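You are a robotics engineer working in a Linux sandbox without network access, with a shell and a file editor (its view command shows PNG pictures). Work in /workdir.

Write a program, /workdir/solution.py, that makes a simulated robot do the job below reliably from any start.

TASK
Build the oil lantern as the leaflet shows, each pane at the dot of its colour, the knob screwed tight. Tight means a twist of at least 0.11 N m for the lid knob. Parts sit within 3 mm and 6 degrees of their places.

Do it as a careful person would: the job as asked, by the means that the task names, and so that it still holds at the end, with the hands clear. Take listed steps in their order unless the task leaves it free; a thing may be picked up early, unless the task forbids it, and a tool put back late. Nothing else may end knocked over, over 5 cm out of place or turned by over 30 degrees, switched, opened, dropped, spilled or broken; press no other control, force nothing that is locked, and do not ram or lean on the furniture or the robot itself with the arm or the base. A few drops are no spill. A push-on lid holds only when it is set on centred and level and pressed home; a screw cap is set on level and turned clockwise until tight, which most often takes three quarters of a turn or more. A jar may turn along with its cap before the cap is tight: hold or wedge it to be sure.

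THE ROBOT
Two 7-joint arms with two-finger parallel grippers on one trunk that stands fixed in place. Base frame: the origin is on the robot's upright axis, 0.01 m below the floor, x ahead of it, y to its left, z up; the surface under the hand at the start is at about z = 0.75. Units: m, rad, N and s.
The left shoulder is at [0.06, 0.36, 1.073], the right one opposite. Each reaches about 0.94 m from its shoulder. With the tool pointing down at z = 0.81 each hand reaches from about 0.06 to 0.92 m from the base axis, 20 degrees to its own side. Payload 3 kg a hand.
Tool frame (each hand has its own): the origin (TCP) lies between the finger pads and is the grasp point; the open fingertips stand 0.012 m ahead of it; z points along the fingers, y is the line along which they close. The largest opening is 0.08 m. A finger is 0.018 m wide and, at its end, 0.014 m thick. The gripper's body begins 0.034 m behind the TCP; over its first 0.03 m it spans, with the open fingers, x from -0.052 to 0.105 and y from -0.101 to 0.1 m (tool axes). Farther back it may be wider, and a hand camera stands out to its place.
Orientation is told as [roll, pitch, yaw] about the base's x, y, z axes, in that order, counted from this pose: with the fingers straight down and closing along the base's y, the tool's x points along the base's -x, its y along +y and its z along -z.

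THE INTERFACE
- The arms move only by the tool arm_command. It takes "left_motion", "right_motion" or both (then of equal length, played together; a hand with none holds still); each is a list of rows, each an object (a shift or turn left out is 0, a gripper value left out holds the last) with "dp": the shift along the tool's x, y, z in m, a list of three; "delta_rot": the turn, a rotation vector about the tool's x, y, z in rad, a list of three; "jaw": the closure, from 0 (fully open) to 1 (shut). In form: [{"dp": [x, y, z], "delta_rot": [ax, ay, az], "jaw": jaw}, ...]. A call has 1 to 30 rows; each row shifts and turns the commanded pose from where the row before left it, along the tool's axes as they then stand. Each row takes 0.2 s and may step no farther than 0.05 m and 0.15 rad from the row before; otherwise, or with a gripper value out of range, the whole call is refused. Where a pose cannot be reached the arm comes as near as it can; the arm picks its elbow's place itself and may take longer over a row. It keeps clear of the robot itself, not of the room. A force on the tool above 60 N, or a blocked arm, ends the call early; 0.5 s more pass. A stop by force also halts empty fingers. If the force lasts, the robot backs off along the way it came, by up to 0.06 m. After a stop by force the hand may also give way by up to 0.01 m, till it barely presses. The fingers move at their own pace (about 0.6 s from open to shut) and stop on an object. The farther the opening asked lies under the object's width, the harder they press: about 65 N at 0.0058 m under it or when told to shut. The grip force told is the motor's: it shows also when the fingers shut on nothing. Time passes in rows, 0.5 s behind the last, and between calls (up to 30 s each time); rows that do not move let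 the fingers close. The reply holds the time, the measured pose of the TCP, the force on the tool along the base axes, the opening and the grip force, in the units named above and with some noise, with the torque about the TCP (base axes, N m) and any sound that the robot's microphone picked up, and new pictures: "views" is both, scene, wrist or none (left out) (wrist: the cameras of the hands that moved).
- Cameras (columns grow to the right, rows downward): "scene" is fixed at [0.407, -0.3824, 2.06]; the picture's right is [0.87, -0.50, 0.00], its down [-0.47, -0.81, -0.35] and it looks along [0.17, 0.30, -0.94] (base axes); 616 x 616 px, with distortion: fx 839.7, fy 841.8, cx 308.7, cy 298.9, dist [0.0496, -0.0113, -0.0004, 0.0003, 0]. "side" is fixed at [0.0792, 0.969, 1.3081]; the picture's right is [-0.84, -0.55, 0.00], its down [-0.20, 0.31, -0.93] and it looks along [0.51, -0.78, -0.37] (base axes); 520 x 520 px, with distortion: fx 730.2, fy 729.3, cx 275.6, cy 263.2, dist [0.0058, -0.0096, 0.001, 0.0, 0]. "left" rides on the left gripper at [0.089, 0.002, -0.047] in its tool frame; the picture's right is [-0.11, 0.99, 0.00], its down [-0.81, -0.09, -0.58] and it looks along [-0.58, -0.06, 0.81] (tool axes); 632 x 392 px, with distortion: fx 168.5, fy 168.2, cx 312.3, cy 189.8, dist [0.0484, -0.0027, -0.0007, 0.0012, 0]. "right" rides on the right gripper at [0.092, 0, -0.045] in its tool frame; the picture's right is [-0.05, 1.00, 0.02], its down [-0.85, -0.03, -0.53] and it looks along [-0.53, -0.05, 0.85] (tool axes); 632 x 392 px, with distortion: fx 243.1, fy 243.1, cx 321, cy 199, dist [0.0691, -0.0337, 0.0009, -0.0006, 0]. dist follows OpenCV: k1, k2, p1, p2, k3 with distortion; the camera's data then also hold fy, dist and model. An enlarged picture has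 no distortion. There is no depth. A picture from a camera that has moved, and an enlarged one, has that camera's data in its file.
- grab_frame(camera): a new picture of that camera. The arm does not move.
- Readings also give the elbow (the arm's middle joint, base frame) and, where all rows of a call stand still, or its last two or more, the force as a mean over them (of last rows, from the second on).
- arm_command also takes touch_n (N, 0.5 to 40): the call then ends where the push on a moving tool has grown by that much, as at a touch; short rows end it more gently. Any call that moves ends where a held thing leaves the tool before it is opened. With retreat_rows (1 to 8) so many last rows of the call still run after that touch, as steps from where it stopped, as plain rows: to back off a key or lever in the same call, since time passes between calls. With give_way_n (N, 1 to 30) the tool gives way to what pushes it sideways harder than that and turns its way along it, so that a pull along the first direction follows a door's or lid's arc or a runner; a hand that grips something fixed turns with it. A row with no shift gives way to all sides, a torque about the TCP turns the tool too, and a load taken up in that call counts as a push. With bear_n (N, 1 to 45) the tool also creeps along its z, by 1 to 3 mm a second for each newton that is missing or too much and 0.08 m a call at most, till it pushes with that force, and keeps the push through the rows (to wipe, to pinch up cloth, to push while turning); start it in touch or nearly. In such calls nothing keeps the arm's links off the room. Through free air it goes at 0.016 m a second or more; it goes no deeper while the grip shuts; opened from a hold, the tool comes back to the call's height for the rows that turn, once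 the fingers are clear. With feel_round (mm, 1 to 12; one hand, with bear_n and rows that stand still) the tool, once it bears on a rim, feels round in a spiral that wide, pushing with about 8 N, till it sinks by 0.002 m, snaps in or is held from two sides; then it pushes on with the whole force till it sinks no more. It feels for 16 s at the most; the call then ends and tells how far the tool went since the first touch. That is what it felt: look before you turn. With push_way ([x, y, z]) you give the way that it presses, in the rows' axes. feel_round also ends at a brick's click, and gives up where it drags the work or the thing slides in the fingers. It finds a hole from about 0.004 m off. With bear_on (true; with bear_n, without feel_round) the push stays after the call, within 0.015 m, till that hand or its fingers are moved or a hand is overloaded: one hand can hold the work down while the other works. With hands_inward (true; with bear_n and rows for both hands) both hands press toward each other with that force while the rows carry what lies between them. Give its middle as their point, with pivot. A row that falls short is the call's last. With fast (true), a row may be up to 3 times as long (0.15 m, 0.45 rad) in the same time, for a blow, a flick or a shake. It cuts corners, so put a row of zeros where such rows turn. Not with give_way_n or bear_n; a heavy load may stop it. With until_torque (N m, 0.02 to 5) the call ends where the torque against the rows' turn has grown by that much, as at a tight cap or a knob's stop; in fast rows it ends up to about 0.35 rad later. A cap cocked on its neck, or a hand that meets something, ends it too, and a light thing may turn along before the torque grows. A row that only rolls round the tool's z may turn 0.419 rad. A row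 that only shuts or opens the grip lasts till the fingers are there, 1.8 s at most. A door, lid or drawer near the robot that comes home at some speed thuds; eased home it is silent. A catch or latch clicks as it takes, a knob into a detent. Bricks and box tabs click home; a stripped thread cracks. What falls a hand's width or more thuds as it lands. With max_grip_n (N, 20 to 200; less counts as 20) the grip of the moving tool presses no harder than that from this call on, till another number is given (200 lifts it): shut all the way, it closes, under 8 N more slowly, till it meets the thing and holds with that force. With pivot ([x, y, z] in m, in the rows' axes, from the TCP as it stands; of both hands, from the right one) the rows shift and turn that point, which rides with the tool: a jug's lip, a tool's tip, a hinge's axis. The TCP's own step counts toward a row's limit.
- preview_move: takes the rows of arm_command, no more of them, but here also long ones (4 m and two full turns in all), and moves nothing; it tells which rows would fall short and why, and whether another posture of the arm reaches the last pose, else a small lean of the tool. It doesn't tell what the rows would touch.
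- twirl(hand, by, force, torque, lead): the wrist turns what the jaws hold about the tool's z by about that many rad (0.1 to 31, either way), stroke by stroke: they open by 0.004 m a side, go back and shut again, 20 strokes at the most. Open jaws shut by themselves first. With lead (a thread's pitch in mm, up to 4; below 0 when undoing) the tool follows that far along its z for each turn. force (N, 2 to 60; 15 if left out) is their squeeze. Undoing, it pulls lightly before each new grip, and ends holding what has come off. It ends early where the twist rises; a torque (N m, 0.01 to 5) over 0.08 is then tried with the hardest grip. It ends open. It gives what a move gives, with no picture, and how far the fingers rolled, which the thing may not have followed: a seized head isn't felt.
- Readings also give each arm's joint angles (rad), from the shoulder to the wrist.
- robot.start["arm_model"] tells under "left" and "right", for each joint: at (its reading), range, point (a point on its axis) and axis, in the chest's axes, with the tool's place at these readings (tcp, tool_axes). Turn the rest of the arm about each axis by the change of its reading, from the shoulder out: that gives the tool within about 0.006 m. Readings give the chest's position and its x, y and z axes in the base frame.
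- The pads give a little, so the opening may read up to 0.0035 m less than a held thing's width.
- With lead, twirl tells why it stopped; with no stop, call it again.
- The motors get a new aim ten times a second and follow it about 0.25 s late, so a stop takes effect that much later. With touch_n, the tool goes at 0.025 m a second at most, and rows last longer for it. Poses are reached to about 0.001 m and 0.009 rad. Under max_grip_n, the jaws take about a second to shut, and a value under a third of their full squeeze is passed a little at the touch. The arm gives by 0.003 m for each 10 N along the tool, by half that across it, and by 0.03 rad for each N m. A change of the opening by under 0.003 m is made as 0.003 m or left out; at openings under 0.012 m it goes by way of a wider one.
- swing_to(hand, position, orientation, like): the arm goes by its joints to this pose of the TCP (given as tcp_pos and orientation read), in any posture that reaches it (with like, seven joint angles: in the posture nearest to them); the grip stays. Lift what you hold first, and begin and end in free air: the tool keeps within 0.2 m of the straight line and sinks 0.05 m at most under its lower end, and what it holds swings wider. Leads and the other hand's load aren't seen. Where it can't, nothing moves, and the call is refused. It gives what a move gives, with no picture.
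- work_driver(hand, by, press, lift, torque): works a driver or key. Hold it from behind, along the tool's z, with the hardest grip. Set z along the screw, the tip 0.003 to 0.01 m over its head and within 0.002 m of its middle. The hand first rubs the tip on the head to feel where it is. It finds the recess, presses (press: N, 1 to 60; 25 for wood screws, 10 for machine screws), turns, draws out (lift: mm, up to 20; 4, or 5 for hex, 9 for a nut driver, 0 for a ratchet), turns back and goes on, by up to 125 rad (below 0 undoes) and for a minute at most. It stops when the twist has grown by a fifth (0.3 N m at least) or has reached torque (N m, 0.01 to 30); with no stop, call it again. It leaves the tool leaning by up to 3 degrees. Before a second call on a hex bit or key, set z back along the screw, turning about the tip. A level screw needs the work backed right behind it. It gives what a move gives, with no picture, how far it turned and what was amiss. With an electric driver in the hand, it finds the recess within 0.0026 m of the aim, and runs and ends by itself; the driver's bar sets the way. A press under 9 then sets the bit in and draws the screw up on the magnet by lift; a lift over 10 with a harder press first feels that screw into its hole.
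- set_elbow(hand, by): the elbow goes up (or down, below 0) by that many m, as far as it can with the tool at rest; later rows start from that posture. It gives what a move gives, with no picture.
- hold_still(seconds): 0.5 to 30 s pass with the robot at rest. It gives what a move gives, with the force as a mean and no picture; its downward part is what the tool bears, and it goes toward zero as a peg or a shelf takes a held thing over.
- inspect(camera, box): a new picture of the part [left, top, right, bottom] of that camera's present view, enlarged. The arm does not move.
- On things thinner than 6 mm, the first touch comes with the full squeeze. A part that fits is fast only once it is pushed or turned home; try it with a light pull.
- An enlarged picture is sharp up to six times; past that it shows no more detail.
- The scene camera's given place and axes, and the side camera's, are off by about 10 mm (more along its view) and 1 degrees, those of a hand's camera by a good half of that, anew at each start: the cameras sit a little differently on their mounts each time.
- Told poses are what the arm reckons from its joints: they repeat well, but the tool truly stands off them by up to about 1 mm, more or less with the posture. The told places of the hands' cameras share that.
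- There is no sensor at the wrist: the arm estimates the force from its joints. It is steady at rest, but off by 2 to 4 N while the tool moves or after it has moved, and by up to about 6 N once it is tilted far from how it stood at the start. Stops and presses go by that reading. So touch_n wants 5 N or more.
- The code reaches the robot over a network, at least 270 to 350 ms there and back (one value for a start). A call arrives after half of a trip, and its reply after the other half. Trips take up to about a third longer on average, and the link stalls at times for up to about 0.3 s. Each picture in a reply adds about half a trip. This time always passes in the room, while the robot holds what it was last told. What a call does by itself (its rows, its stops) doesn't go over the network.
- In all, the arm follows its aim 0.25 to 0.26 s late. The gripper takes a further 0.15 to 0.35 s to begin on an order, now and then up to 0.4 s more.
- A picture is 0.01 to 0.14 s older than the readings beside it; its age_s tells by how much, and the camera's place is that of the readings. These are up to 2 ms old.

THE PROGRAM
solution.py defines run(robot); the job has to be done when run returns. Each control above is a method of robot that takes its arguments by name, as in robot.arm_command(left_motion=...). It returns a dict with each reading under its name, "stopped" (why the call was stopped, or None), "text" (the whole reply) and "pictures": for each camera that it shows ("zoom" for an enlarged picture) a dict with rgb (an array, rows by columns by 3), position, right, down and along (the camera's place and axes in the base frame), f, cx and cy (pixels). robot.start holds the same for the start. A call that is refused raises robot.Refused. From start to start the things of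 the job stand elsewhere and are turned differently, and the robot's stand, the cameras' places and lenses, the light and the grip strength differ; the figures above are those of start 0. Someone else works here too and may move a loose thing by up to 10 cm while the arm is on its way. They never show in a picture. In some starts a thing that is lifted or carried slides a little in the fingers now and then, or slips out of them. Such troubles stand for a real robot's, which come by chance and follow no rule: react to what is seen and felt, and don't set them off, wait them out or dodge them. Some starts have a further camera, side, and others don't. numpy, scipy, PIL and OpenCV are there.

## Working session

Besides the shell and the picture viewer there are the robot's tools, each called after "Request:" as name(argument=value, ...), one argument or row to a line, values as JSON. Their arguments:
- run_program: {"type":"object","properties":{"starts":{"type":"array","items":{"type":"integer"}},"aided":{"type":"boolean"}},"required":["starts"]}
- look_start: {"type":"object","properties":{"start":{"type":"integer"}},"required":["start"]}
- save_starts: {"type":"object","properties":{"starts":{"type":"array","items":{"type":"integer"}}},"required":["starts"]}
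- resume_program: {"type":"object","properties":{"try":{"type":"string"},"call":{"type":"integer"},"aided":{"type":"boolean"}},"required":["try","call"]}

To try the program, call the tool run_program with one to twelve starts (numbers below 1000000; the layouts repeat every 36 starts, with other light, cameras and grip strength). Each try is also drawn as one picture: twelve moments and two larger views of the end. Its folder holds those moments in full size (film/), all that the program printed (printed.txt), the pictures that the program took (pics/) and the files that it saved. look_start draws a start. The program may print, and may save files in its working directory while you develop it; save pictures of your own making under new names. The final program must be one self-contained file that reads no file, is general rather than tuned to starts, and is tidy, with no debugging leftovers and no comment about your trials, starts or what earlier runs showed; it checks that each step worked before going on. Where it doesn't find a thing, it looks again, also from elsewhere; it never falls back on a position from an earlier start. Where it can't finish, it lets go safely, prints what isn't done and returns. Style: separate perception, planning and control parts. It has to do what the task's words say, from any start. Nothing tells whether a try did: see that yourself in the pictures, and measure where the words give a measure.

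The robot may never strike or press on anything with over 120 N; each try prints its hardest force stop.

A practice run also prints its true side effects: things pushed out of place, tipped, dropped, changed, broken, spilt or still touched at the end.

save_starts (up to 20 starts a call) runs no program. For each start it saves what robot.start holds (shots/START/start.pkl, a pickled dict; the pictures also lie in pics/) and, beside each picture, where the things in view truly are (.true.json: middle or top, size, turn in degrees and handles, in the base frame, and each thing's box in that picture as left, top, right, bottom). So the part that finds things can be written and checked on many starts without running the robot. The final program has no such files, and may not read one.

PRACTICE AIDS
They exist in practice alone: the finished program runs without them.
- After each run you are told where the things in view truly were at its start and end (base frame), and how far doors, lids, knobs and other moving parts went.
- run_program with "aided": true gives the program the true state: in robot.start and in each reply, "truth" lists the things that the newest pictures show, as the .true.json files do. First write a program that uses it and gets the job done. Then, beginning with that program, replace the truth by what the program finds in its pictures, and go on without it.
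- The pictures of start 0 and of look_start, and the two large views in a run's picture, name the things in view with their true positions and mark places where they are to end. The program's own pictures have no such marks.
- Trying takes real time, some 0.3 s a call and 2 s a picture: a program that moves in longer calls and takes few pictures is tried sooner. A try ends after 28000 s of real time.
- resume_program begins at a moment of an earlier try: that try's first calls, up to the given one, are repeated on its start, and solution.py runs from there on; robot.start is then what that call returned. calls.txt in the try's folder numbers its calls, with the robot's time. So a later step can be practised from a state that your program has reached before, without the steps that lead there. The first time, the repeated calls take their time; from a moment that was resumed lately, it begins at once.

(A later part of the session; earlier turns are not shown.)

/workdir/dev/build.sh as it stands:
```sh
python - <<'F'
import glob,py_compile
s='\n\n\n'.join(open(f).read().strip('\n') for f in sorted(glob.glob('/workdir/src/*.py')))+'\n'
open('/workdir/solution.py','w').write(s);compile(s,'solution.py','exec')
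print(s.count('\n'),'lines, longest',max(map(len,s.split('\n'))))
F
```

```bash
cd /workdir; cat src/50_scout.py
```

```text
# ---------------------------------------------------------------------------
# Scouting
# ---------------------------------------------------------------------------

WORK_AREA = np.array([0.65, 0, 0]), np.array([0.36, 0.62])
# Ways for a hand to look at a point: the camera's distance, and the turn and pitch of the hand.
GAUGING = [(0.38, 0, 0), (0.27, 0.9, -0.3), (0.24, 1.4, 0.1), (0.24, 2.1, 0.5), (0.24, 2.9, 0.6),
           (0.29, 0, -0.4), (0.24, -2.9, 0.6), (0.24, -2.1, 0.5), (0.24, -1.4, 0.1), (0.27, -0.9, -0.3)]
FROM_SIDES = [(0.29, 1.3, 0.15), (0.29, 0, 0.1), (0.29, -1.3, 0.15)]
FROM_ABOVE = (0.38, 0, 0.3)
SEARCHING = [(0.5, 0.38), (0.76, 0.38), (0.74, 0.1), (0.5, 0.1)]


class Scout:
    """Finds the parts and keeps track of them; those that are doubted may have fallen over."""

    def __init__(self, body, world):
        self.body, self.world = body, world
        self.ruled_out, self.doubted = {part: [] for part in world.kit}, set()

    def frames(self):
        """Whole pictures of the work area, first from the scene camera, then from the hands."""
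        self.body.park()
        yield self.body.scene, self.body.scene.frame(), WORK_AREA
        for arm, (x, y) in itertools.product(self.body.arms.values(), SEARCHING):
            middle = np.array([x, y * HANDS[arm.hand], 0])
            if self.body.look_at(arm, middle + UP * self.world.table, *FROM_ABOVE):
                yield arm.camera, arm.camera.frame(), (middle, 0.22)

    def sight_base(self, camera, guess, doubt):
        """A view of the base, its support there, and the base as it appears in it."""
        view = camera.zoom(guess, doubt + 5 * MM)
        sight = guess.middle - view.pose.p
        finds = [spot([view], guess.at(guess.pose.shifted(sight * share)), np.arange(-4, 5, 2) * DEG,
                      doubt, 2 * MM)[0] for share in np.linspace(-1, 1, 7) * doubt / 0.4]
        seen = guess.at(best(finds)[1])
        free = freedom((3, 3, norm(sight) * 30), (1, 1, 2), view.pose.R)
        for reach in (4 * MM, 1.5 * MM):
            seen.pose = fit([view], seen, free, reach=reach)
        return view, support(view, seen), seen

    def first_sight(self):
        world = self.world
        for camera, frame, (middle, half) in self.frames():
            if not camera.arm:
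                world.leaflet.pose = find_leaflet(frame, world.table)
            guesses = [Part("base", BASE, Pose(middle + UP * world.table), scale * MM)
                       for scale in (0.94, 0.98, 1.02, 1.06, 1.1)]
            _, pose, guess = best([(*spot([frame], guess, yaws_of(guess, 3 * MM), half, 3 * MM)[0], guess)
                                   for guess in guesses])
            view, score, seen = self.sight_base(camera, guess.at(pose), 15 * MM)
            if score > BASE.sure:
                return guess.at(pose), (camera, view, seen)
        raise Trouble("the base is not to be seen")

    def find_base(self):
        """Finds the base, its size and the colours of its dots, and gauges the cameras on it."""
        world, colours = self.world, []
        guess, sight = self.first_sight()
        gauge = Gauge(guess)

        def take_in(camera, view, seen):
            base = gauge.add(camera, view, seen)
            world.found(world.base, base.pose)
            world.table, view.white = base.pose.p[2], camera.white
            world.resize(base.scale)
            colours.append(dot_colours(view, seen))

        take_in(*sight)
        for arm in self.body.arms.values():
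            before = len(colours)
            for way in GAUGING:
                if self.body.look_at(arm, world.base.middle, *way):
                    doubt = (40 if len(colours) < before + 2 else 12) * MM
                    view, score, seen = self.sight_base(arm.camera, world.base, doubt)
                    if score > BASE.sure:
                        take_in(arm.camera, view, seen)
            if len(colours) < before + 4:
                raise Trouble(f"the {arm.hand} camera does not show the base well enough")
        world.dots = np.median(colours, axis=0)

    def survey(self):
        """Seeks the things that are missing, after a check on where the other loose ones are."""
        world = self.world
        if not world.missing:
            return
        if world.dots is None:
            self.find_base()
        for camera, frame, area in self.frames():
            if not camera.arm:
                world.leaflet.pose = find_leaflet(frame, world.table)
                for part in world.others(world.leaflet):
                    if not part.seat and not world.load(part) and not self.sees(camera, part, 8 * MM):
                        world.missing.append(part)
            for part in world.kit:
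                for turn in STANCES[part.shape][0][:None if part in self.doubted else 1]:
                    if part in world.missing:
                        self.seek(camera, frame, area, part, turn)
            if not world.missing:
                return
        self.doubted.update(world.missing)
        self.ruled_out[world.missing[0]].clear()
        raise Trouble(f"the {world.missing[0].name} is not to be seen")

    def seek(self, camera, frame, area, part, turn):
        """Takes a closer look at the places in a whole picture that look most like the part."""
        world = self.world
        model, others = world.looks(part)
        model = model.resting(area[0] + UP * world.table, rot(UP * part.pose.yaw) @ turn)
        cell = np.clip(model.radius / 25, 1.6 * MM, 2.5 * MM)
        taken = level(np.vstack([other.cloud for other in others] + self.ruled_out[part]))
        room = 0.8 * max(min(model.shape.high[:2]), 9) * part.scale
        places = spot([frame], model, yaws_of(model, 1.5 * cell), area[1], cell, 20)
        places = [place for place in (model.at(pose) for _, pose in places)
                  if norm(taken - level(place.middle)).min() > room
                  and not world.behind_leaflet(place.middle) and colour_match([frame], place, others) > 0.5]
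        finds = [(part.shape.sure + 0.15, None)]
        for place in places[:5]:
            view = camera.zoom(place, 20 * MM)
            score, pose = recognise(view, place, others, 6 * MM, 20 * DEG)
            finds.append((score, self.by_dots(view, pose) if part is world.base else pose))
            if score > part.shape.sure + 0.38:
                break
        if best(finds)[1]:
            world.found(part, best(finds)[1])

    def by_dots(self, view, pose):
        """Of the six ways round for the base, the one its dots show; the nearest if panes hide them."""
        def mismatch(pose):
            return -np.sum(chroma(dot_colours(view, base.at(pose))) * chroma(self.world.dots))

        base = self.world.base
        glazed = any(pane.root is base for pane in self.world.panes)
        return min((pose @ turn for turn in symmetries(6)), key=base.pose.angle_to if glazed else mismatch)

    def map_clutter(self):
        """Notes where things stand that do not belong to the kit."""
        world, body = self.world, self.body
        body.park()
        views = [body.scene.frame()]
        for arm in body.arms.values():
            outermost = max(world.kit, key=lambda part: part.pose.p[1] * HANDS[arm.hand])
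            if body.look_at(arm, np.array([0.68, outermost.pose.p[1], world.table]), *FROM_ABOVE):
                views.append(arm.camera.frame())
        world.clutter = np.vstack([find_clutter(view, world.table, world.others()) for view in views])

    def name_panes(self):
        """Tells the panes' colours, from a few sides."""
        world, rack = self.world, self.world.pane_rack

        def tints(camera):
            view = camera.zoom(world.looks(rack)[0], 10 * MM)
            return [pane_tints(view, pane, world.others(pane)) for pane in world.panes]

        arm, colours = self.body.nearest(rack.pose.p), []
        for turn in (-0.9, -0.3, 0.3, 0.9):
            if self.body.look_at(arm, rack.middle, 0.33, turn, -0.15):
                if self.sees(arm.camera, rack, 40 * MM, 5 * DEG):
                    colours.append(tints(arm.camera))
        if len(colours) < 2:
            raise Lost(rack)
        for pane, colour in zip(world.panes, name_colours(np.median(colours, axis=0).mean(1))):
            pane.name = f"{colour} pane"

    def sees(self, camera, part, half=0.0, turn=0.0):
        """Whether the part is about where it is believed to be; a hand's camera notes where exactly."""
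        model, others = self.world.looks(part)
        score, pose = recognise(camera.zoom(model, half + 5 * MM), model, others, half, turn)
        if score > part.shape.sure and camera.arm:
            self.world.move(part, settled(part.at(pose), self.world.table) if part.lies else pose)
        return score > part.shape.sure

    def hidden(self, camera, part):
        """Whether the camera can show only little of the part."""
        outlook = camera.outlook
        shown, _ = seen_edges(outlook, part, self.world.others(part))
        return len(shown) < 0.25 * len(part.edges(outlook.pose.p)[0])

    def locate(self, camera, part, half=0.0, turn=0.0):
        """Measures where a part is, after the thing that it stands on."""
        if part.seat:
            self.locate(camera, part.seat.holder if part.shape is KNOB else part.root, 5 * MM, np.pi)
            there = any(self.sees(camera, part, half + more, turn) for more in (0, 4 * MM))
        else:
            there = (self.sees(camera, part, 8 * MM, 15 * DEG)
                     or (part.shape is BASE and self.hidden(camera, part))
                     or self.sees(camera, part, 25 * MM, 20 * DEG))
        if not there:
            raise Lost(part)

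    def check_grip(self, arm):
        """Measures how the held part sits in the hand."""
        model, others = self.world.looks(arm.held)
        slid = model.at(model.pose.shifted(arm.pose.R[:, 2] * model.extent / 4))
        view = arm.camera.zoom(slid, 8 * MM + model.extent / 3)
        score, pose = recognise_held(view, model.at(arm.pose @ arm.grip.inverse()), arm.pose, others)
        if score > 0.3:
            arm.held.pose, arm.grip = pose, pose.inverse() @ arm.pose

    def find_again(self, part, seats):
        """Finds a part that was moved or has slipped near its last place, or else notes it as missing."""
        if not self.look_round(part, seats):
            self.ruled_out[part].append(part.middle)
            self.doubted.add(part)
            self.world.missing.append(part)
            raise Lost(part)

    def from_sides(self, part, margin):
        arm = self.body.nearest(part.middle)
        return [arm.camera.zoom(part, margin)
                for way in FROM_SIDES if self.body.look_at(arm, part.middle, *way)]

    def look_round(self, part, seats):
        """Seeks the part round its last place, from several sides: in one of the seats, or loose."""
        world, place = self.world, level(part.middle)
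        part.seat, part.astray = None, True
        model, others = world.looks(part)
        views = self.from_sides(model.resting(place + UP * world.table, model.pose.R), 0.11)
        if not views or self.sits_in(views, part, world.free(seats)):
            return bool(views)
        finds = [recognise_from_sides(views, model, others)]
        for turns, handicap in zip(STANCES[part.shape], (0, 0.05)):
            if best(finds)[0] < 0.7:
                starts = [model.resting(place + UP * top, rot(UP * part.pose.yaw) @ turn)
                          for top in world.tops_near(part) for turn in turns]
                finds += [(score - handicap, pose) for score, pose in search(views, starts, others, 0.12)]
        return any(self.confirm(part, pose) for score, pose in distinct(finds, 20 * MM)[:2] if score > 0.27)

    def sits_in(self, views, part, seats):
        """Whether the views show the part in one of the seats."""
        world, finds = self.world, [(part.shape.sure, None, None)]
        seats = [seat for seat in seats if norm(level(seat.pose.p - part.middle)) < 60 * MM]
        holders = [seat.holder for seat in seats]
        for holder in dict.fromkeys([holder.root for holder in holders] + holders):
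            model, others = world.looks(holder)
            world.move(holder, fit(views, model, freedom((2, 2, 1), (0, 0, 2)), others, reach=4 * MM))
        for seat in seats:
            shape = ROD if part.shape is POST and not seat.turns else part.shape
            for start in Part(part.name, shape, seat.nearest(part.pose), part.scale, seat).leanings():
                score, pose = recognise_from_sides(views, start, world.others(part))
                finds.append((score * seat.holds(pose), pose, seat))
        _, pose, seat = best(finds)
        if seat:
            world.found(part, pose, seat)
        return bool(seat)

    def confirm(self, part, pose):
        """Whether close views show the loose part about in this pose, with one end up or the other."""
        model, others = self.world.looks(part)
        model.pose = pose
        views = self.from_sides(model, 12 * MM)
        score, model.pose = recognise_either_end(views, model, others) if views else (0, pose)
        if score < model.shape.sure + 0.08:
            return False
        if part.shape is PANE and model.pose.R[2, 2] < 0:
            model.pose = model.pose.turned(np.pi * model.pose.R[:, 1], model.middle)
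        pose = settled(part.at(model.pose), self.world.table)
        self.world.found(part, self.by_dots(views[0], pose) if part is self.world.base else pose)
        return True
```

```bash
cd /workdir; bash dev/build.sh; cmp solution.py dev/solution_056.py && echo same056; grep -n "open(\|pickle\|imwrite\|truth\|sleep" solution.py | grep -v "arm.open\|self.open\|def open"
```

```text
2283 lines, longest 108
same056
```

Request:
run_program(
  starts=[360,397,434,471,508,545,582,619,656,693,730,767],
)

```text
start 360: the program ran to its end; ended at 1847 s after 936 calls; force stops 0; side effects: none; picture: runs/057_start360/film.png
truly, at the start (base frame, m): grooved post middle [0.596, 0.243, 0.809], turned 159.0 degrees; grooved post middle [0.597, 0.194, 0.809], turned -118.0 degrees; grooved post middle [0.643, 0.244, 0.809], turned 6.0 degrees; grooved post middle [0.644, 0.195, 0.809], turned -63.0 degrees; grooved post middle [0.69, 0.245, 0.809], turned -175.0 degrees; grooved post middle [0.691, 0.197, 0.809], turned -135.0 degrees; red pane middle [0.917, -0.083, 0.794], turned -80.0 degrees; orange pane middle [0.751, -0.111, 0.794], turned 100.0 degrees; yellow pane middle [0.784, -0.106, 0.794], turned 100.0 degrees; green pane middle [0.851, -0.095, 0.794], turned 100.0 degrees; blue pane middle [0.884, -0.089, 0.794], turned 100.0 degrees; purple pane middle [0.817, -0.1, 0.794], turned -80.0 degrees; drip dish middle [0.826, -0.271, 0.757], turned -64.0 degrees; candle cup middle [0.767, 0.184, 0.761], turned 99.0 degrees; votive candle middle [0.732, 0.353, 0.766], turned -106.0 degrees; lantern crown middle [0.7, -0.326, 0.755], turned -17.0 degrees
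truly, at the end (base frame, m): grooved post middle [0.779, 0.034, 0.806], turned 107.0 degrees; grooved post middle [0.762, 0.09, 0.806], turned 167.0 degrees; grooved post middle [0.739, -0.008, 0.806], turned -73.0 degrees; grooved post middle [0.683, 0.006, 0.806], turned -133.0 degrees; grooved post middle [0.706, 0.103, 0.806], turned -133.0 degrees; grooved post middle [0.666, 0.061, 0.806], turned 46.0 degrees; red pane middle [0.675, 0.034, 0.805], turned -73.0 degrees; orange pane middle [0.711, -0.001, 0.805], turned 167.0 degrees; yellow pane middle [0.759, 0.013, 0.805], turned 47.0 degrees; green pane middle [0.771, 0.062, 0.805], turned 107.0 degrees; blue pane middle [0.734, 0.097, 0.805], turned 167.0 degrees; purple pane middle [0.686, 0.082, 0.805], turned -133.0 degrees; drip dish middle [0.723, 0.048, 0.768], turned 135.0 degrees; candle cup middle [0.723, 0.048, 0.776], turned 173.0 degrees; votive candle middle [0.722, 0.048, 0.785], turned -104.0 degrees; lantern crown middle [0.722, 0.048, 0.851], turned 46.0 degrees
The lantern is built; the knob took a twist of 0.20 N m.

start 397: the program ran to its end; ended at 1436 s after 816 calls; force stops 0; side effects: none; picture: runs/057_start397/film.png
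truly, at the start (base frame, m): grooved post middle [0.466, 0.148, 0.794], turned -102.0 degrees; grooved post middle [0.475, 0.099, 0.794], turned 118.0 degrees; grooved post middle [0.513, 0.157, 0.794], turned 101.0 degrees; grooved post middle [0.522, 0.108, 0.794], turned 109.0 degrees; grooved post middle [0.56, 0.165, 0.794], turned 129.0 degrees; grooved post middle [0.569, 0.117, 0.794], turned -92.0 degrees; red pane middle [0.6, -0.161, 0.778], turned 100.0 degrees; orange pane middle [0.77, -0.13, 0.778], turned 100.0 degrees; yellow pane middle [0.702, -0.142, 0.778], turned -80.0 degrees; green pane middle [0.668, -0.149, 0.778], turned 100.0 degrees; blue pane middle [0.736, -0.136, 0.778], turned -80.0 degrees; purple pane middle [0.634, -0.155, 0.778], turned 100.0 degrees; drip dish middle [0.461, 0.38, 0.74], turned 102.0 degrees; candle cup middle [0.754, -0.294, 0.744], turned -33.0 degrees; votive candle middle [0.522, 0.262, 0.749], turned 81.0 degrees; lantern crown middle [0.462, -0.289, 0.738], turned -105.0 degrees
truly, at the end (base frame, m): grooved post middle [0.554, -0.024, 0.79], turned -170.0 degrees; grooved post middle [0.575, 0.032, 0.79], turned 130.0 degrees; grooved post middle [0.634, 0.042, 0.79], turned -170.0 degrees; grooved post middle [0.592, -0.069, 0.79], turned 130.0 degrees; grooved post middle [0.672, -0.004, 0.79], turned 130.0 degrees; grooved post middle [0.651, -0.06, 0.79], turned -172.0 degrees; red pane middle [0.573, -0.046, 0.789], turned 129.0 degrees; orange pane middle [0.621, -0.064, 0.789], turned 9.0 degrees; yellow pane middle [0.661, -0.032, 0.789], turned -111.0 degrees; green pane middle [0.653, 0.019, 0.789], turned 129.0 degrees; blue pane middle [0.605, 0.038, 0.789], turned -171.0 degrees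; purple pane middle [0.565, 0.005, 0.789], turned 69.0 degrees; drip dish middle [0.612, -0.013, 0.752], turned 96.0 degrees; candle cup middle [0.613, -0.013, 0.759], turned 66.0 degrees; votive candle middle [0.613, -0.014, 0.769], turned 45.0 degrees; lantern crown middle [0.613, -0.014, 0.837], turned -51.0 degrees
The lantern is built; the knob took a twist of 0.23 N m.

start 434: the program ran to its end; ended at 1395 s after 792 calls; force stops 0; side effects: none; picture: runs/057_start434/film.png
truly, at the start (base frame, m): grooved post middle [0.72, -0.208, 0.804], turned 21.0 degrees; grooved post middle [0.721, -0.157, 0.804], turned -11.0 degrees; grooved post middle [0.67, -0.207, 0.804], turned -68.0 degrees; grooved post middle [0.672, -0.156, 0.804], turned -172.0 degrees; grooved post middle [0.622, -0.206, 0.804], turned -71.0 degrees; grooved post middle [0.623, -0.155, 0.804], turned -77.0 degrees; red pane middle [0.612, 0.208, 0.788], turned 79.0 degrees; orange pane middle [0.647, 0.201, 0.788], turned 79.0 degrees; yellow pane middle [0.682, 0.194, 0.788], turned -101.0 degrees; green pane middle [0.508, 0.228, 0.788], turned 79.0 degrees; blue pane middle [0.578, 0.215, 0.788], turned -101.0 degrees; purple pane middle [0.543, 0.221, 0.788], turned 79.0 degrees; drip dish middle [0.587, 0.398, 0.749], turned -1.0 degrees; candle cup middle [0.574, 0.3, 0.753], turned 1.0 degrees; votive candle middle [0.379, 0.103, 0.759], turned 67.0 degrees; lantern crown middle [0.387, -0.338, 0.747], turned 34.0 degrees
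truly, at the end (base frame, m): grooved post middle [0.652, -0.041, 0.8], turned -69.0 degrees; grooved post middle [0.571, 0.026, 0.8], turned -70.0 degrees; grooved post middle [0.61, 0.073, 0.8], turned -130.0 degrees; grooved post middle [0.592, -0.031, 0.8], turned 110.0 degrees; grooved post middle [0.691, 0.005, 0.8], turned -10.0 degrees; grooved post middle [0.67, 0.063, 0.8], turned 51.0 degrees; red pane middle [0.581, -0.002, 0.799], turned 110.0 degrees; orange pane middle [0.621, -0.036, 0.799], turned 170.0 degrees; yellow pane middle [0.671, -0.019, 0.799], turned -130.0 degrees; green pane middle [0.681, 0.033, 0.799], turned 109.0 degrees; blue pane middle [0.64, 0.068, 0.799], turned -10.0 degrees; purple pane middle [0.591, 0.05, 0.799], turned 50.0 degrees; drip dish middle [0.631, 0.017, 0.761], turned 34.0 degrees; candle cup middle [0.631, 0.016, 0.769], turned 51.0 degrees; votive candle middle [0.63, 0.016, 0.778], turned 59.0 degrees; lantern crown middle [0.631, 0.016, 0.848], turned 109.0 degrees
The lantern is built; the knob took a twist of 0.29 N m.

start 471: the program ran to its end; ended at 1654 s after 871 calls; force stops 0; side effects: none; picture: runs/057_start471/film.png
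truly, at the start (base frame, m): grooved post middle [0.63, 0.182, 0.796], turned 67.0 degrees; grooved post middle [0.656, 0.14, 0.796], turned 34.0 degrees; grooved post middle [0.67, 0.208, 0.796], turned -83.0 degrees; grooved post middle [0.697, 0.166, 0.796], turned -169.0 degrees; grooved post middle [0.71, 0.234, 0.796], turned -37.0 degrees; grooved post middle [0.737, 0.192, 0.796], turned 145.0 degrees; red pane middle [0.778, -0.22, 0.78], turned 79.0 degrees; orange pane middle [0.643, -0.193, 0.78], turned 79.0 degrees; yellow pane middle [0.677, -0.2, 0.78], turned 79.0 degrees; green pane middle [0.609, -0.186, 0.78], turned 79.0 degrees; blue pane middle [0.744, -0.213, 0.78], turned -101.0 degrees; purple pane middle [0.71, -0.206, 0.78], turned -101.0 degrees; drip dish middle [0.811, 0.166, 0.743], turned -125.0 degrees; candle cup middle [0.805, -0.005, 0.746], turned -34.0 degrees; votive candle middle [0.885, 0.28, 0.752], turned -49.0 degrees; lantern crown middle [0.539, -0.344, 0.74], turned -88.0 degrees
truly, at the end (base frame, m): grooved post middle [0.702, 0.036, 0.792], turned 45.0 degrees; grooved post middle [0.718, -0.021, 0.792], turned -14.0 degrees; grooved post middle [0.645, 0.051, 0.792], turned -135.0 degrees; grooved post middle [0.677, -0.064, 0.792], turned 166.0 degrees; grooved post middle [0.603, 0.009, 0.792], turned -75.0 degrees; grooved post middle [0.619, -0.048, 0.792], turned 105.0 degrees; red pane middle [0.624, 0.03, 0.791], turned 46.0 degrees; orange pane middle [0.611, -0.02, 0.791], turned 106.0 degrees; yellow pane middle [0.649, -0.056, 0.791], turned -15.0 degrees; green pane middle [0.698, -0.042, 0.791], turned 46.0 degrees; blue pane middle [0.711, 0.007, 0.791], turned -74.0 degrees; purple pane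 middle [0.674, 0.044, 0.791], turned -15.0 degrees; drip dish middle [0.66, -0.007, 0.754], turned -95.0 degrees; candle cup middle [0.66, -0.007, 0.762], turned -31.0 degrees; votive candle middle [0.66, -0.006, 0.771], turned -63.0 degrees; lantern crown middle [0.661, -0.006, 0.839], turned -15.0 degrees
The lantern is built; the knob took a twist of 0.19 N m.

start 508: the program ran to its end; ended at 1494 s after 831 calls; force stops 1, the hardest at 60 N; side effects: none; picture: runs/057_start508/film.png
truly, at the start (base frame, m): grooved post middle [0.64, 0.15, 0.798], turned -158.0 degrees; grooved post middle [0.63, 0.102, 0.798], turned -31.0 degrees; grooved post middle [0.686, 0.141, 0.798], turned 62.0 degrees; grooved post middle [0.676, 0.093, 0.798], turned 169.0 degrees; grooved post middle [0.732, 0.132, 0.798], turned -171.0 degrees; grooved post middle [0.722, 0.084, 0.798], turned 84.0 degrees; red pane middle [0.623, -0.267, 0.783], turned -127.0 degrees; orange pane middle [0.569, -0.227, 0.783], turned -127.0 degrees; yellow pane middle [0.516, -0.187, 0.783], turned 53.0 degrees; green pane middle [0.542, -0.207, 0.783], turned -127.0 degrees; blue pane middle [0.596, -0.247, 0.783], turned -127.0 degrees; purple pane middle [0.65, -0.287, 0.783], turned 53.0 degrees; drip dish middle [0.801, 0.047, 0.746], turned -101.0 degrees; candle cup middle [0.685, 0.204, 0.75], turned 24.0 degrees; votive candle middle [0.8, -0.356, 0.755], turned 47.0 degrees; lantern crown middle [0.497, -0.344, 0.744], turned -115.0 degrees
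truly, at the end (base frame, m): grooved post middle [0.694, -0.11, 0.795], turned -35.0 degrees; grooved post middle [0.699, -0.052, 0.795], turned 25.0 degrees; grooved post middle [0.594, -0.101, 0.795], turned -35.0 degrees; grooved post middle [0.652, -0.019, 0.795], turned -155.0 degrees; grooved post middle [0.599, -0.044, 0.795], turned 145.0 degrees; grooved post middle [0.641, -0.135, 0.795], turned 25.0 degrees; red pane middle [0.625, -0.032, 0.794], turned -155.0 degrees; orange pane middle [0.597, -0.072, 0.794], turned -95.0 degrees; yellow pane middle [0.618, -0.118, 0.794], turned 145.0 degrees; green pane middle [0.667, -0.123, 0.794], turned -155.0 degrees; blue pane middle [0.697, -0.082, 0.794], turned -95.0 degrees; purple pane middle [0.675, -0.036, 0.794], turned 145.0 degrees; drip dish middle [0.647, -0.077, 0.757], turned 119.0 degrees; candle cup middle [0.647, -0.076, 0.765], turned -11.0 degrees; votive candle middle [0.647, -0.077, 0.774], turned 146.0 degrees; lantern crown middle [0.646, -0.077, 0.84], turned -35.0 degrees
The lantern is built; the knob took a twist of 0.24 N m.

start 545: the program ran to its end; ended at 1484 s after 854 calls; force stops 0; side effects: none; picture: runs/057_start545/film.png
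truly, at the start (base frame, m): grooved post middle [0.619, -0.127, 0.793], turned 141.0 degrees; grooved post middle [0.615, -0.178, 0.793], turned -93.0 degrees; grooved post middle [0.668, -0.131, 0.793], turned 31.0 degrees; grooved post middle [0.664, -0.181, 0.793], turned -108.0 degrees; grooved post middle [0.717, -0.134, 0.793], turned 27.0 degrees; grooved post middle [0.713, -0.185, 0.793], turned -62.0 degrees; red pane middle [0.54, 0.189, 0.777], turned 103.0 degrees; orange pane middle [0.642, 0.213, 0.777], turned 103.0 degrees; yellow pane middle [0.608, 0.205, 0.777], turned -77.0 degrees; green pane middle [0.711, 0.23, 0.777], turned 103.0 degrees; blue pane middle [0.574, 0.197, 0.777], turned -77.0 degrees; purple pane middle [0.677, 0.221, 0.777], turned 103.0 degrees; drip dish middle [0.801, -0.293, 0.739], turned 56.0 degrees; candle cup middle [0.762, 0.258, 0.743], turned 166.0 degrees; votive candle middle [0.707, 0.375, 0.748], turned 167.0 degrees; lantern crown middle [0.558, -0.302, 0.736], turned 128.0 degrees
truly, at the end (base frame, m): grooved post middle [0.701, 0.106, 0.79], turned 164.0 degrees; grooved post middle [0.715, 0.047, 0.79], turned -16.0 degrees; grooved post middle [0.613, 0.022, 0.79], turned 104.0 degrees; grooved post middle [0.643, 0.123, 0.79], turned -16.0 degrees; grooved post middle [0.599, 0.081, 0.79], turned 164.0 degrees; grooved post middle [0.671, 0.005, 0.79], turned -76.0 degrees; red pane middle [0.606, 0.051, 0.789], turned 104.0 degrees; orange pane middle [0.642, 0.013, 0.789], turned 164.0 degrees; yellow pane middle [0.694, 0.025, 0.789], turned -137.0 degrees; green pane middle [0.709, 0.077, 0.789], turned 104.0 degrees; blue pane middle [0.672, 0.115, 0.789], turned -16.0 degrees; purple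 pane middle [0.621, 0.102, 0.789], turned 44.0 degrees; drip dish middle [0.656, 0.063, 0.75], turned -155.0 degrees; candle cup middle [0.655, 0.064, 0.758], turned -59.0 degrees; votive candle middle [0.656, 0.063, 0.767], turned -134.0 degrees; lantern crown middle [0.657, 0.064, 0.837], turned 163.0 degrees
The lantern is built; the knob took a twist of 0.28 N m.

start 582: the program ran to its end; ended at 1361 s after 752 calls; force stops 0; side effects: none; picture: runs/057_start582/film.png
truly, at the start (base frame, m): grooved post middle [0.629, 0.063, 0.809], turned 64.0 degrees; grooved post middle [0.623, 0.012, 0.809], turned -99.0 degrees; grooved post middle [0.678, 0.058, 0.809], turned -124.0 degrees; grooved post middle [0.673, 0.007, 0.809], turned 16.0 degrees; grooved post middle [0.727, 0.053, 0.809], turned -78.0 degrees; grooved post middle [0.722, 0.001, 0.809], turned 72.0 degrees; red pane middle [0.509, -0.318, 0.792], turned 97.0 degrees; orange pane middle [0.687, -0.296, 0.792], turned -83.0 degrees; yellow pane middle [0.616, -0.305, 0.792], turned 97.0 degrees; green pane middle [0.58, -0.309, 0.792], turned 97.0 degrees; blue pane middle [0.545, -0.313, 0.792], turned 97.0 degrees; purple pane middle [0.651, -0.3, 0.792], turned -83.0 degrees; drip dish middle [0.866, 0.011, 0.754], turned 29.0 degrees; candle cup middle [0.738, -0.482, 0.758], turned 118.0 degrees; votive candle middle [0.607, 0.121, 0.763], turned 85.0 degrees; lantern crown middle [0.454, -0.466, 0.751], turned -179.0 degrees
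truly, at the end (base frame, m): grooved post middle [0.727, -0.17, 0.805], turned 89.0 degrees; grooved post middle [0.728, -0.108, 0.805], turned -91.0 degrees; grooved post middle [0.675, -0.076, 0.805], turned -151.0 degrees; grooved post middle [0.673, -0.199, 0.805], turned 28.0 degrees; grooved post middle [0.621, -0.105, 0.805], turned 29.0 degrees; grooved post middle [0.62, -0.167, 0.805], turned 89.0 degrees; red pane middle [0.621, -0.136, 0.804], turned 89.0 degrees; orange pane middle [0.646, -0.183, 0.804], turned -32.0 degrees; yellow pane middle [0.7, -0.184, 0.804], turned 29.0 degrees; green pane middle [0.728, -0.139, 0.804], turned 88.0 degrees; blue pane middle [0.702, -0.092, 0.804], turned 148.0 degrees; purple pane middle [0.648, -0.091, 0.804], turned -152.0 degrees; drip dish middle [0.674, -0.138, 0.766], turned 111.0 degrees; candle cup middle [0.673, -0.138, 0.773], turned -123.0 degrees; votive candle middle [0.673, -0.139, 0.783], turned 159.0 degrees; lantern crown middle [0.675, -0.137, 0.853], turned -31.0 degrees
The lantern is built; the knob took a twist of 0.25 N m.

start 619: the program ran to its end; ended at 1395 s after 850 calls; force stops 0; side effects: none; picture: runs/057_start619/film.png
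truly, at the start (base frame, m): grooved post middle [0.628, -0.063, 0.802], turned 76.0 degrees; grooved post middle [0.623, -0.112, 0.802], turned -148.0 degrees; grooved post middle [0.675, -0.068, 0.802], turned 109.0 degrees; grooved post middle [0.67, -0.116, 0.802], turned 78.0 degrees; grooved post middle [0.722, -0.072, 0.802], turned -47.0 degrees; grooved post middle [0.717, -0.121, 0.802], turned 6.0 degrees; red pane middle [0.455, -0.389, 0.786], turned -103.0 degrees; orange pane middle [0.587, -0.42, 0.786], turned -103.0 degrees; yellow pane middle [0.554, -0.412, 0.786], turned 77.0 degrees; green pane middle [0.422, -0.381, 0.786], turned 77.0 degrees; blue pane middle [0.521, -0.404, 0.786], turned -103.0 degrees; purple pane middle [0.488, -0.397, 0.786], turned -103.0 degrees; drip dish middle [0.499, -0.174, 0.75], turned -49.0 degrees; candle cup middle [0.746, 0.038, 0.753], turned 39.0 degrees; votive candle middle [0.508, 0.041, 0.759], turned 85.0 degrees; lantern crown middle [0.389, -0.524, 0.747], turned -103.0 degrees
truly, at the end (base frame, m): grooved post middle [0.651, -0.317, 0.799], turned -167.0 degrees; grooved post middle [0.669, -0.261, 0.799], turned -107.0 degrees; grooved post middle [0.629, -0.219, 0.799], turned 73.0 degrees; grooved post middle [0.594, -0.33, 0.799], turned 133.0 degrees; grooved post middle [0.571, -0.232, 0.799], turned 13.0 degrees; grooved post middle [0.555, -0.287, 0.799], turned -47.0 degrees; red pane middle [0.563, -0.259, 0.798], turned -107.0 degrees; orange pane middle [0.574, -0.309, 0.798], turned -47.0 degrees; yellow pane middle [0.623, -0.324, 0.798], turned 13.0 degrees; green pane middle [0.659, -0.29, 0.798], turned 73.0 degrees; blue pane middle [0.649, -0.24, 0.798], turned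 -47.0 degrees; purple pane middle [0.6, -0.225, 0.798], turned -167.0 degrees; drip dish middle [0.611, -0.275, 0.761], turned -35.0 degrees; candle cup middle [0.611, -0.275, 0.768], turned 112.0 degrees; votive candle middle [0.611, -0.275, 0.777], turned 23.0 degrees; lantern crown middle [0.612, -0.274, 0.844], turned 73.0 degrees
The lantern is built; the knob took a twist of 0.22 N m.

start 656: the program ran to its end; ended at 1470 s after 832 calls; force stops 0; side effects: none; picture: runs/057_start656/film.png
truly, at the start (base frame, m): grooved post middle [0.445, 0.31, 0.792], turned 122.0 degrees; grooved post middle [0.446, 0.262, 0.792], turned -106.0 degrees; grooved post middle [0.492, 0.311, 0.792], turned 116.0 degrees; grooved post middle [0.493, 0.263, 0.792], turned 176.0 degrees; grooved post middle [0.538, 0.312, 0.792], turned -52.0 degrees; grooved post middle [0.539, 0.264, 0.792], turned -59.0 degrees; red pane middle [0.63, -0.068, 0.776], turned 116.0 degrees; orange pane middle [0.66, -0.053, 0.776], turned 116.0 degrees; yellow pane middle [0.719, -0.024, 0.776], turned 116.0 degrees; green pane middle [0.779, 0.005, 0.776], turned -64.0 degrees; blue pane middle [0.749, -0.01, 0.776], turned 116.0 degrees; purple pane middle [0.689, -0.039, 0.776], turned -64.0 degrees; drip dish middle [0.619, 0.277, 0.74], turned -168.0 degrees; candle cup middle [0.411, 0.135, 0.744], turned 153.0 degrees; votive candle middle [0.654, 0.524, 0.749], turned 177.0 degrees; lantern crown middle [0.532, -0.236, 0.738], turned 28.0 degrees
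truly, at the end (base frame, m): grooved post middle [0.739, 0.128, 0.788], turned 145.0 degrees; grooved post middle [0.734, 0.071, 0.788], turned -155.0 degrees; grooved post middle [0.681, 0.047, 0.788], turned 25.0 degrees; grooved post middle [0.635, 0.08, 0.788], turned 85.0 degrees; grooved post middle [0.692, 0.162, 0.788], turned -35.0 degrees; grooved post middle [0.64, 0.138, 0.788], turned -95.0 degrees; red pane middle [0.637, 0.109, 0.787], turned 85.0 degrees; orange pane middle [0.658, 0.063, 0.787], turned 145.0 degrees; yellow pane middle [0.707, 0.059, 0.787], turned 25.0 degrees; green pane middle [0.736, 0.099, 0.787], turned -95.0 degrees; blue pane middle [0.715, 0.145, 0.787], turned 145.0 degrees; purple pane middle [0.666, 0.15, 0.787], turned -156.0 degrees; drip dish middle [0.686, 0.104, 0.751], turned -84.0 degrees; candle cup middle [0.686, 0.105, 0.759], turned 133.0 degrees; votive candle middle [0.686, 0.104, 0.768], turned 142.0 degrees; lantern crown middle [0.687, 0.104, 0.833], turned 24.0 degrees
The lantern is built; the knob took a twist of 0.23 N m.

start 693: the program ran to its end; ended at 1401 s after 815 calls; force stops 0; side effects: none; picture: runs/057_start693/film.png
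truly, at the start (base frame, m): grooved post middle [0.706, -0.321, 0.793], turned -13.0 degrees; grooved post middle [0.704, -0.273, 0.793], turned 107.0 degrees; grooved post middle [0.66, -0.323, 0.793], turned 175.0 degrees; grooved post middle [0.658, -0.275, 0.793], turned 123.0 degrees; grooved post middle [0.613, -0.325, 0.793], turned -122.0 degrees; grooved post middle [0.611, -0.276, 0.793], turned 117.0 degrees; red pane middle [0.638, 0.046, 0.777], turned -99.0 degrees; orange pane middle [0.472, 0.074, 0.777], turned -99.0 degrees; yellow pane middle [0.505, 0.069, 0.777], turned -99.0 degrees; green pane middle [0.605, 0.052, 0.777], turned 81.0 degrees; blue pane middle [0.538, 0.063, 0.777], turned -99.0 degrees; purple pane middle [0.572, 0.058, 0.777], turned 81.0 degrees; drip dish middle [0.733, -0.48, 0.74], turned -74.0 degrees; candle cup middle [0.361, 0.053, 0.744], turned 157.0 degrees; votive candle middle [0.694, 0.086, 0.749], turned -111.0 degrees; lantern crown middle [0.515, -0.425, 0.738], turned -114.0 degrees
truly, at the end (base frame, m): grooved post middle [0.602, -0.193, 0.789], turned -117.0 degrees; grooved post middle [0.595, -0.092, 0.789], turned -116.0 degrees; grooved post middle [0.654, -0.089, 0.789], turned -176.0 degrees; grooved post middle [0.569, -0.145, 0.789], turned 64.0 degrees; grooved post middle [0.686, -0.138, 0.789], turned -116.0 degrees; grooved post middle [0.66, -0.189, 0.789], turned -177.0 degrees; red pane middle [0.586, -0.168, 0.788], turned -57.0 degrees; orange pane middle [0.63, -0.191, 0.788], turned -177.0 degrees; yellow pane middle [0.673, -0.164, 0.788], turned -117.0 degrees; green pane middle [0.669, -0.114, 0.788], turned 123.0 degrees; blue pane middle [0.625, -0.091, 0.788], turned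 -177.0 degrees; purple pane middle [0.583, -0.118, 0.788], turned 64.0 degrees; drip dish middle [0.627, -0.142, 0.752], turned 50.0 degrees; candle cup middle [0.627, -0.141, 0.759], turned 115.0 degrees; votive candle middle [0.627, -0.14, 0.768], turned -78.0 degrees; lantern crown middle [0.628, -0.141, 0.835], turned 3.0 degrees
The lantern is built; the knob took a twist of 0.22 N m.

start 730: the program ran to its end; ended at 1546 s after 797 calls; force stops 0; side effects: none; picture: runs/057_start730/film.png
truly, at the start (base frame, m): grooved post middle [0.761, -0.155, 0.799], turned 140.0 degrees; grooved post middle [0.754, -0.103, 0.799], turned -66.0 degrees; grooved post middle [0.711, -0.161, 0.799], turned 165.0 degrees; grooved post middle [0.705, -0.109, 0.799], turned 27.0 degrees; grooved post middle [0.662, -0.167, 0.799], turned 113.0 degrees; grooved post middle [0.655, -0.115, 0.799], turned 145.0 degrees; red pane middle [0.641, 0.214, 0.782], turned -94.0 degrees; orange pane middle [0.749, 0.207, 0.782], turned -94.0 degrees; yellow pane middle [0.677, 0.212, 0.782], turned -94.0 degrees; green pane middle [0.713, 0.209, 0.782], turned -94.0 degrees; blue pane middle [0.569, 0.219, 0.782], turned -94.0 degrees; purple pane middle [0.605, 0.217, 0.782], turned -94.0 degrees; drip dish middle [0.468, 0.371, 0.743], turned -167.0 degrees; candle cup middle [0.492, 0.252, 0.747], turned 172.0 degrees; votive candle middle [0.582, 0.377, 0.752], turned -7.0 degrees; lantern crown middle [0.413, -0.214, 0.74], turned 133.0 degrees
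truly, at the end (base frame, m): grooved post middle [0.645, 0.089, 0.795], turned 93.0 degrees; grooved post middle [0.593, 0.055, 0.795], turned 33.0 degrees; grooved post middle [0.652, -0.034, 0.795], turned 153.0 degrees; grooved post middle [0.597, -0.006, 0.795], turned 94.0 degrees; grooved post middle [0.7, 0.062, 0.795], turned 154.0 degrees; grooved post middle [0.704, -0.001, 0.795], turned 94.0 degrees; red pane middle [0.595, 0.024, 0.794], turned -87.0 degrees; orange pane middle [0.624, -0.021, 0.794], turned -27.0 degrees; yellow pane middle [0.678, -0.018, 0.794], turned -147.0 degrees; green pane middle [0.703, 0.03, 0.794], turned -87.0 degrees; blue pane middle [0.672, 0.075, 0.794], turned -27.0 degrees; purple pane middle [0.619, 0.072, 0.794], turned -147.0 degrees; drip dish middle [0.649, 0.028, 0.755], turned 64.0 degrees; candle cup middle [0.648, 0.028, 0.763], turned 59.0 degrees; votive candle middle [0.648, 0.028, 0.772], turned -78.0 degrees; lantern crown middle [0.648, 0.027, 0.843], turned 153.0 degrees
The lantern is built; the knob took a twist of 0.22 N m.

start 767: the program ran to its end; ended at 1498 s after 859 calls; force stops 1, the hardest at 60 N; side effects: none; picture: runs/057_start767/film.png
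truly, at the start (base frame, m): grooved post middle [0.708, 0.334, 0.803], turned 99.0 degrees; grooved post middle [0.71, 0.284, 0.803], turned -94.0 degrees; grooved post middle [0.757, 0.335, 0.803], turned -55.0 degrees; grooved post middle [0.758, 0.285, 0.803], turned -149.0 degrees; grooved post middle [0.805, 0.336, 0.803], turned -120.0 degrees; grooved post middle [0.806, 0.286, 0.803], turned -37.0 degrees; red pane middle [0.621, -0.037, 0.787], turned -122.0 degrees; orange pane middle [0.591, -0.018, 0.787], turned 58.0 degrees; yellow pane middle [0.68, -0.074, 0.787], turned 58.0 degrees; green pane middle [0.709, -0.093, 0.787], turned 57.0 degrees; blue pane middle [0.65, -0.056, 0.787], turned 58.0 degrees; purple pane middle [0.738, -0.112, 0.787], turned 58.0 degrees; drip dish middle [0.799, -0.322, 0.749], turned 68.0 degrees; candle cup middle [0.478, 0.116, 0.753], turned -7.0 degrees; votive candle middle [0.487, -0.007, 0.758], turned -98.0 degrees; lantern crown middle [0.526, -0.19, 0.746], turned -11.0 degrees
truly, at the end (base frame, m): grooved post middle [0.775, -0.006, 0.799], turned 52.0 degrees; grooved post middle [0.73, 0.107, 0.799], turned -128.0 degrees; grooved post middle [0.716, 0.003, 0.799], turned -128.0 degrees; grooved post middle [0.693, 0.059, 0.799], turned -68.0 degrees; grooved post middle [0.812, 0.042, 0.799], turned -8.0 degrees; grooved post middle [0.789, 0.098, 0.799], turned -68.0 degrees; red pane middle [0.711, 0.083, 0.798], turned -128.0 degrees; orange pane middle [0.704, 0.031, 0.798], turned 113.0 degrees; yellow pane middle [0.745, -0.001, 0.798], turned -8.0 degrees; green pane middle [0.794, 0.018, 0.798], turned 52.0 degrees; blue pane middle [0.801, 0.069, 0.798], turned -68.0 degrees; purple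 pane middle [0.76, 0.102, 0.798], turned -8.0 degrees; drip dish middle [0.752, 0.051, 0.76], turned 165.0 degrees; candle cup middle [0.752, 0.051, 0.768], turned -20.0 degrees; votive candle middle [0.752, 0.051, 0.777], turned -151.0 degrees; lantern crown middle [0.752, 0.051, 0.846], turned 52.0 degrees
The lantern is built; the knob took a twist of 0.24 N m.
```

```bash
cd /workdir; cp solution.py dev/solution_057.py; cat dev/chk.py; python dev/chk.py 057; ls runs/057_start508; head -5 runs/057_start508/calls.txt; grep -n -i "force\|stop" runs/057_start508/calls.txt | head; grep -n -i "force\|stop" runs/057_start767/calls.txt | head
```

```text
from lib import *
import wrap as W
ims=[]
for d in sorted(glob.glob(f'/workdir/runs/{sys.argv[1]}*')):
    print(d.split('/')[-1],open(d+'/printed.txt').read().strip()[:200])
    im=cv2.imread(d+'/film.png')[600:,120:520].copy();cv2.putText(im,d.split('start')[-1],(5,22),0,.8,(0,255,255),2);ims.append(im)
while len(ims)%4: ims.append(0*ims[0])
cv2.imwrite('/tmp/a.png',np.vstack([np.hstack(ims[k:k+4]) for k in range(0,len(ims),4)]))
057_start360 The lantern is built; the knob took a twist of 0.20 N m.
057_start397 The lantern is built; the knob took a twist of 0.23 N m.
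057_start434 The lantern is built; the knob took a twist of 0.29 N m.
057_start471 The lantern is built; the knob took a twist of 0.19 N m.
057_start508 The lantern is built; the knob took a twist of 0.24 N m.
057_start545 The lantern is built; the knob took a twist of 0.28 N m.
057_start582 The lantern is built; the knob took a twist of 0.25 N m.
057_start619 The lantern is built; the knob took a twist of 0.22 N m.
057_start656 The lantern is built; the knob took a twist of 0.23 N m.
057_start693 The lantern is built; the knob took a twist of 0.22 N m.
057_start730 The lantern is built; the knob took a twist of 0.22 N m.
057_start767 The lantern is built; the knob took a twist of 0.24 N m.
calls.txt
film
film.png
pics
printed.txt
solution.py
1 3.9 s arm_command
2 5.2 s set_elbow
3 6.3 s set_elbow
4 10.7 s arm_command
5 12.0 s set_elbow
```

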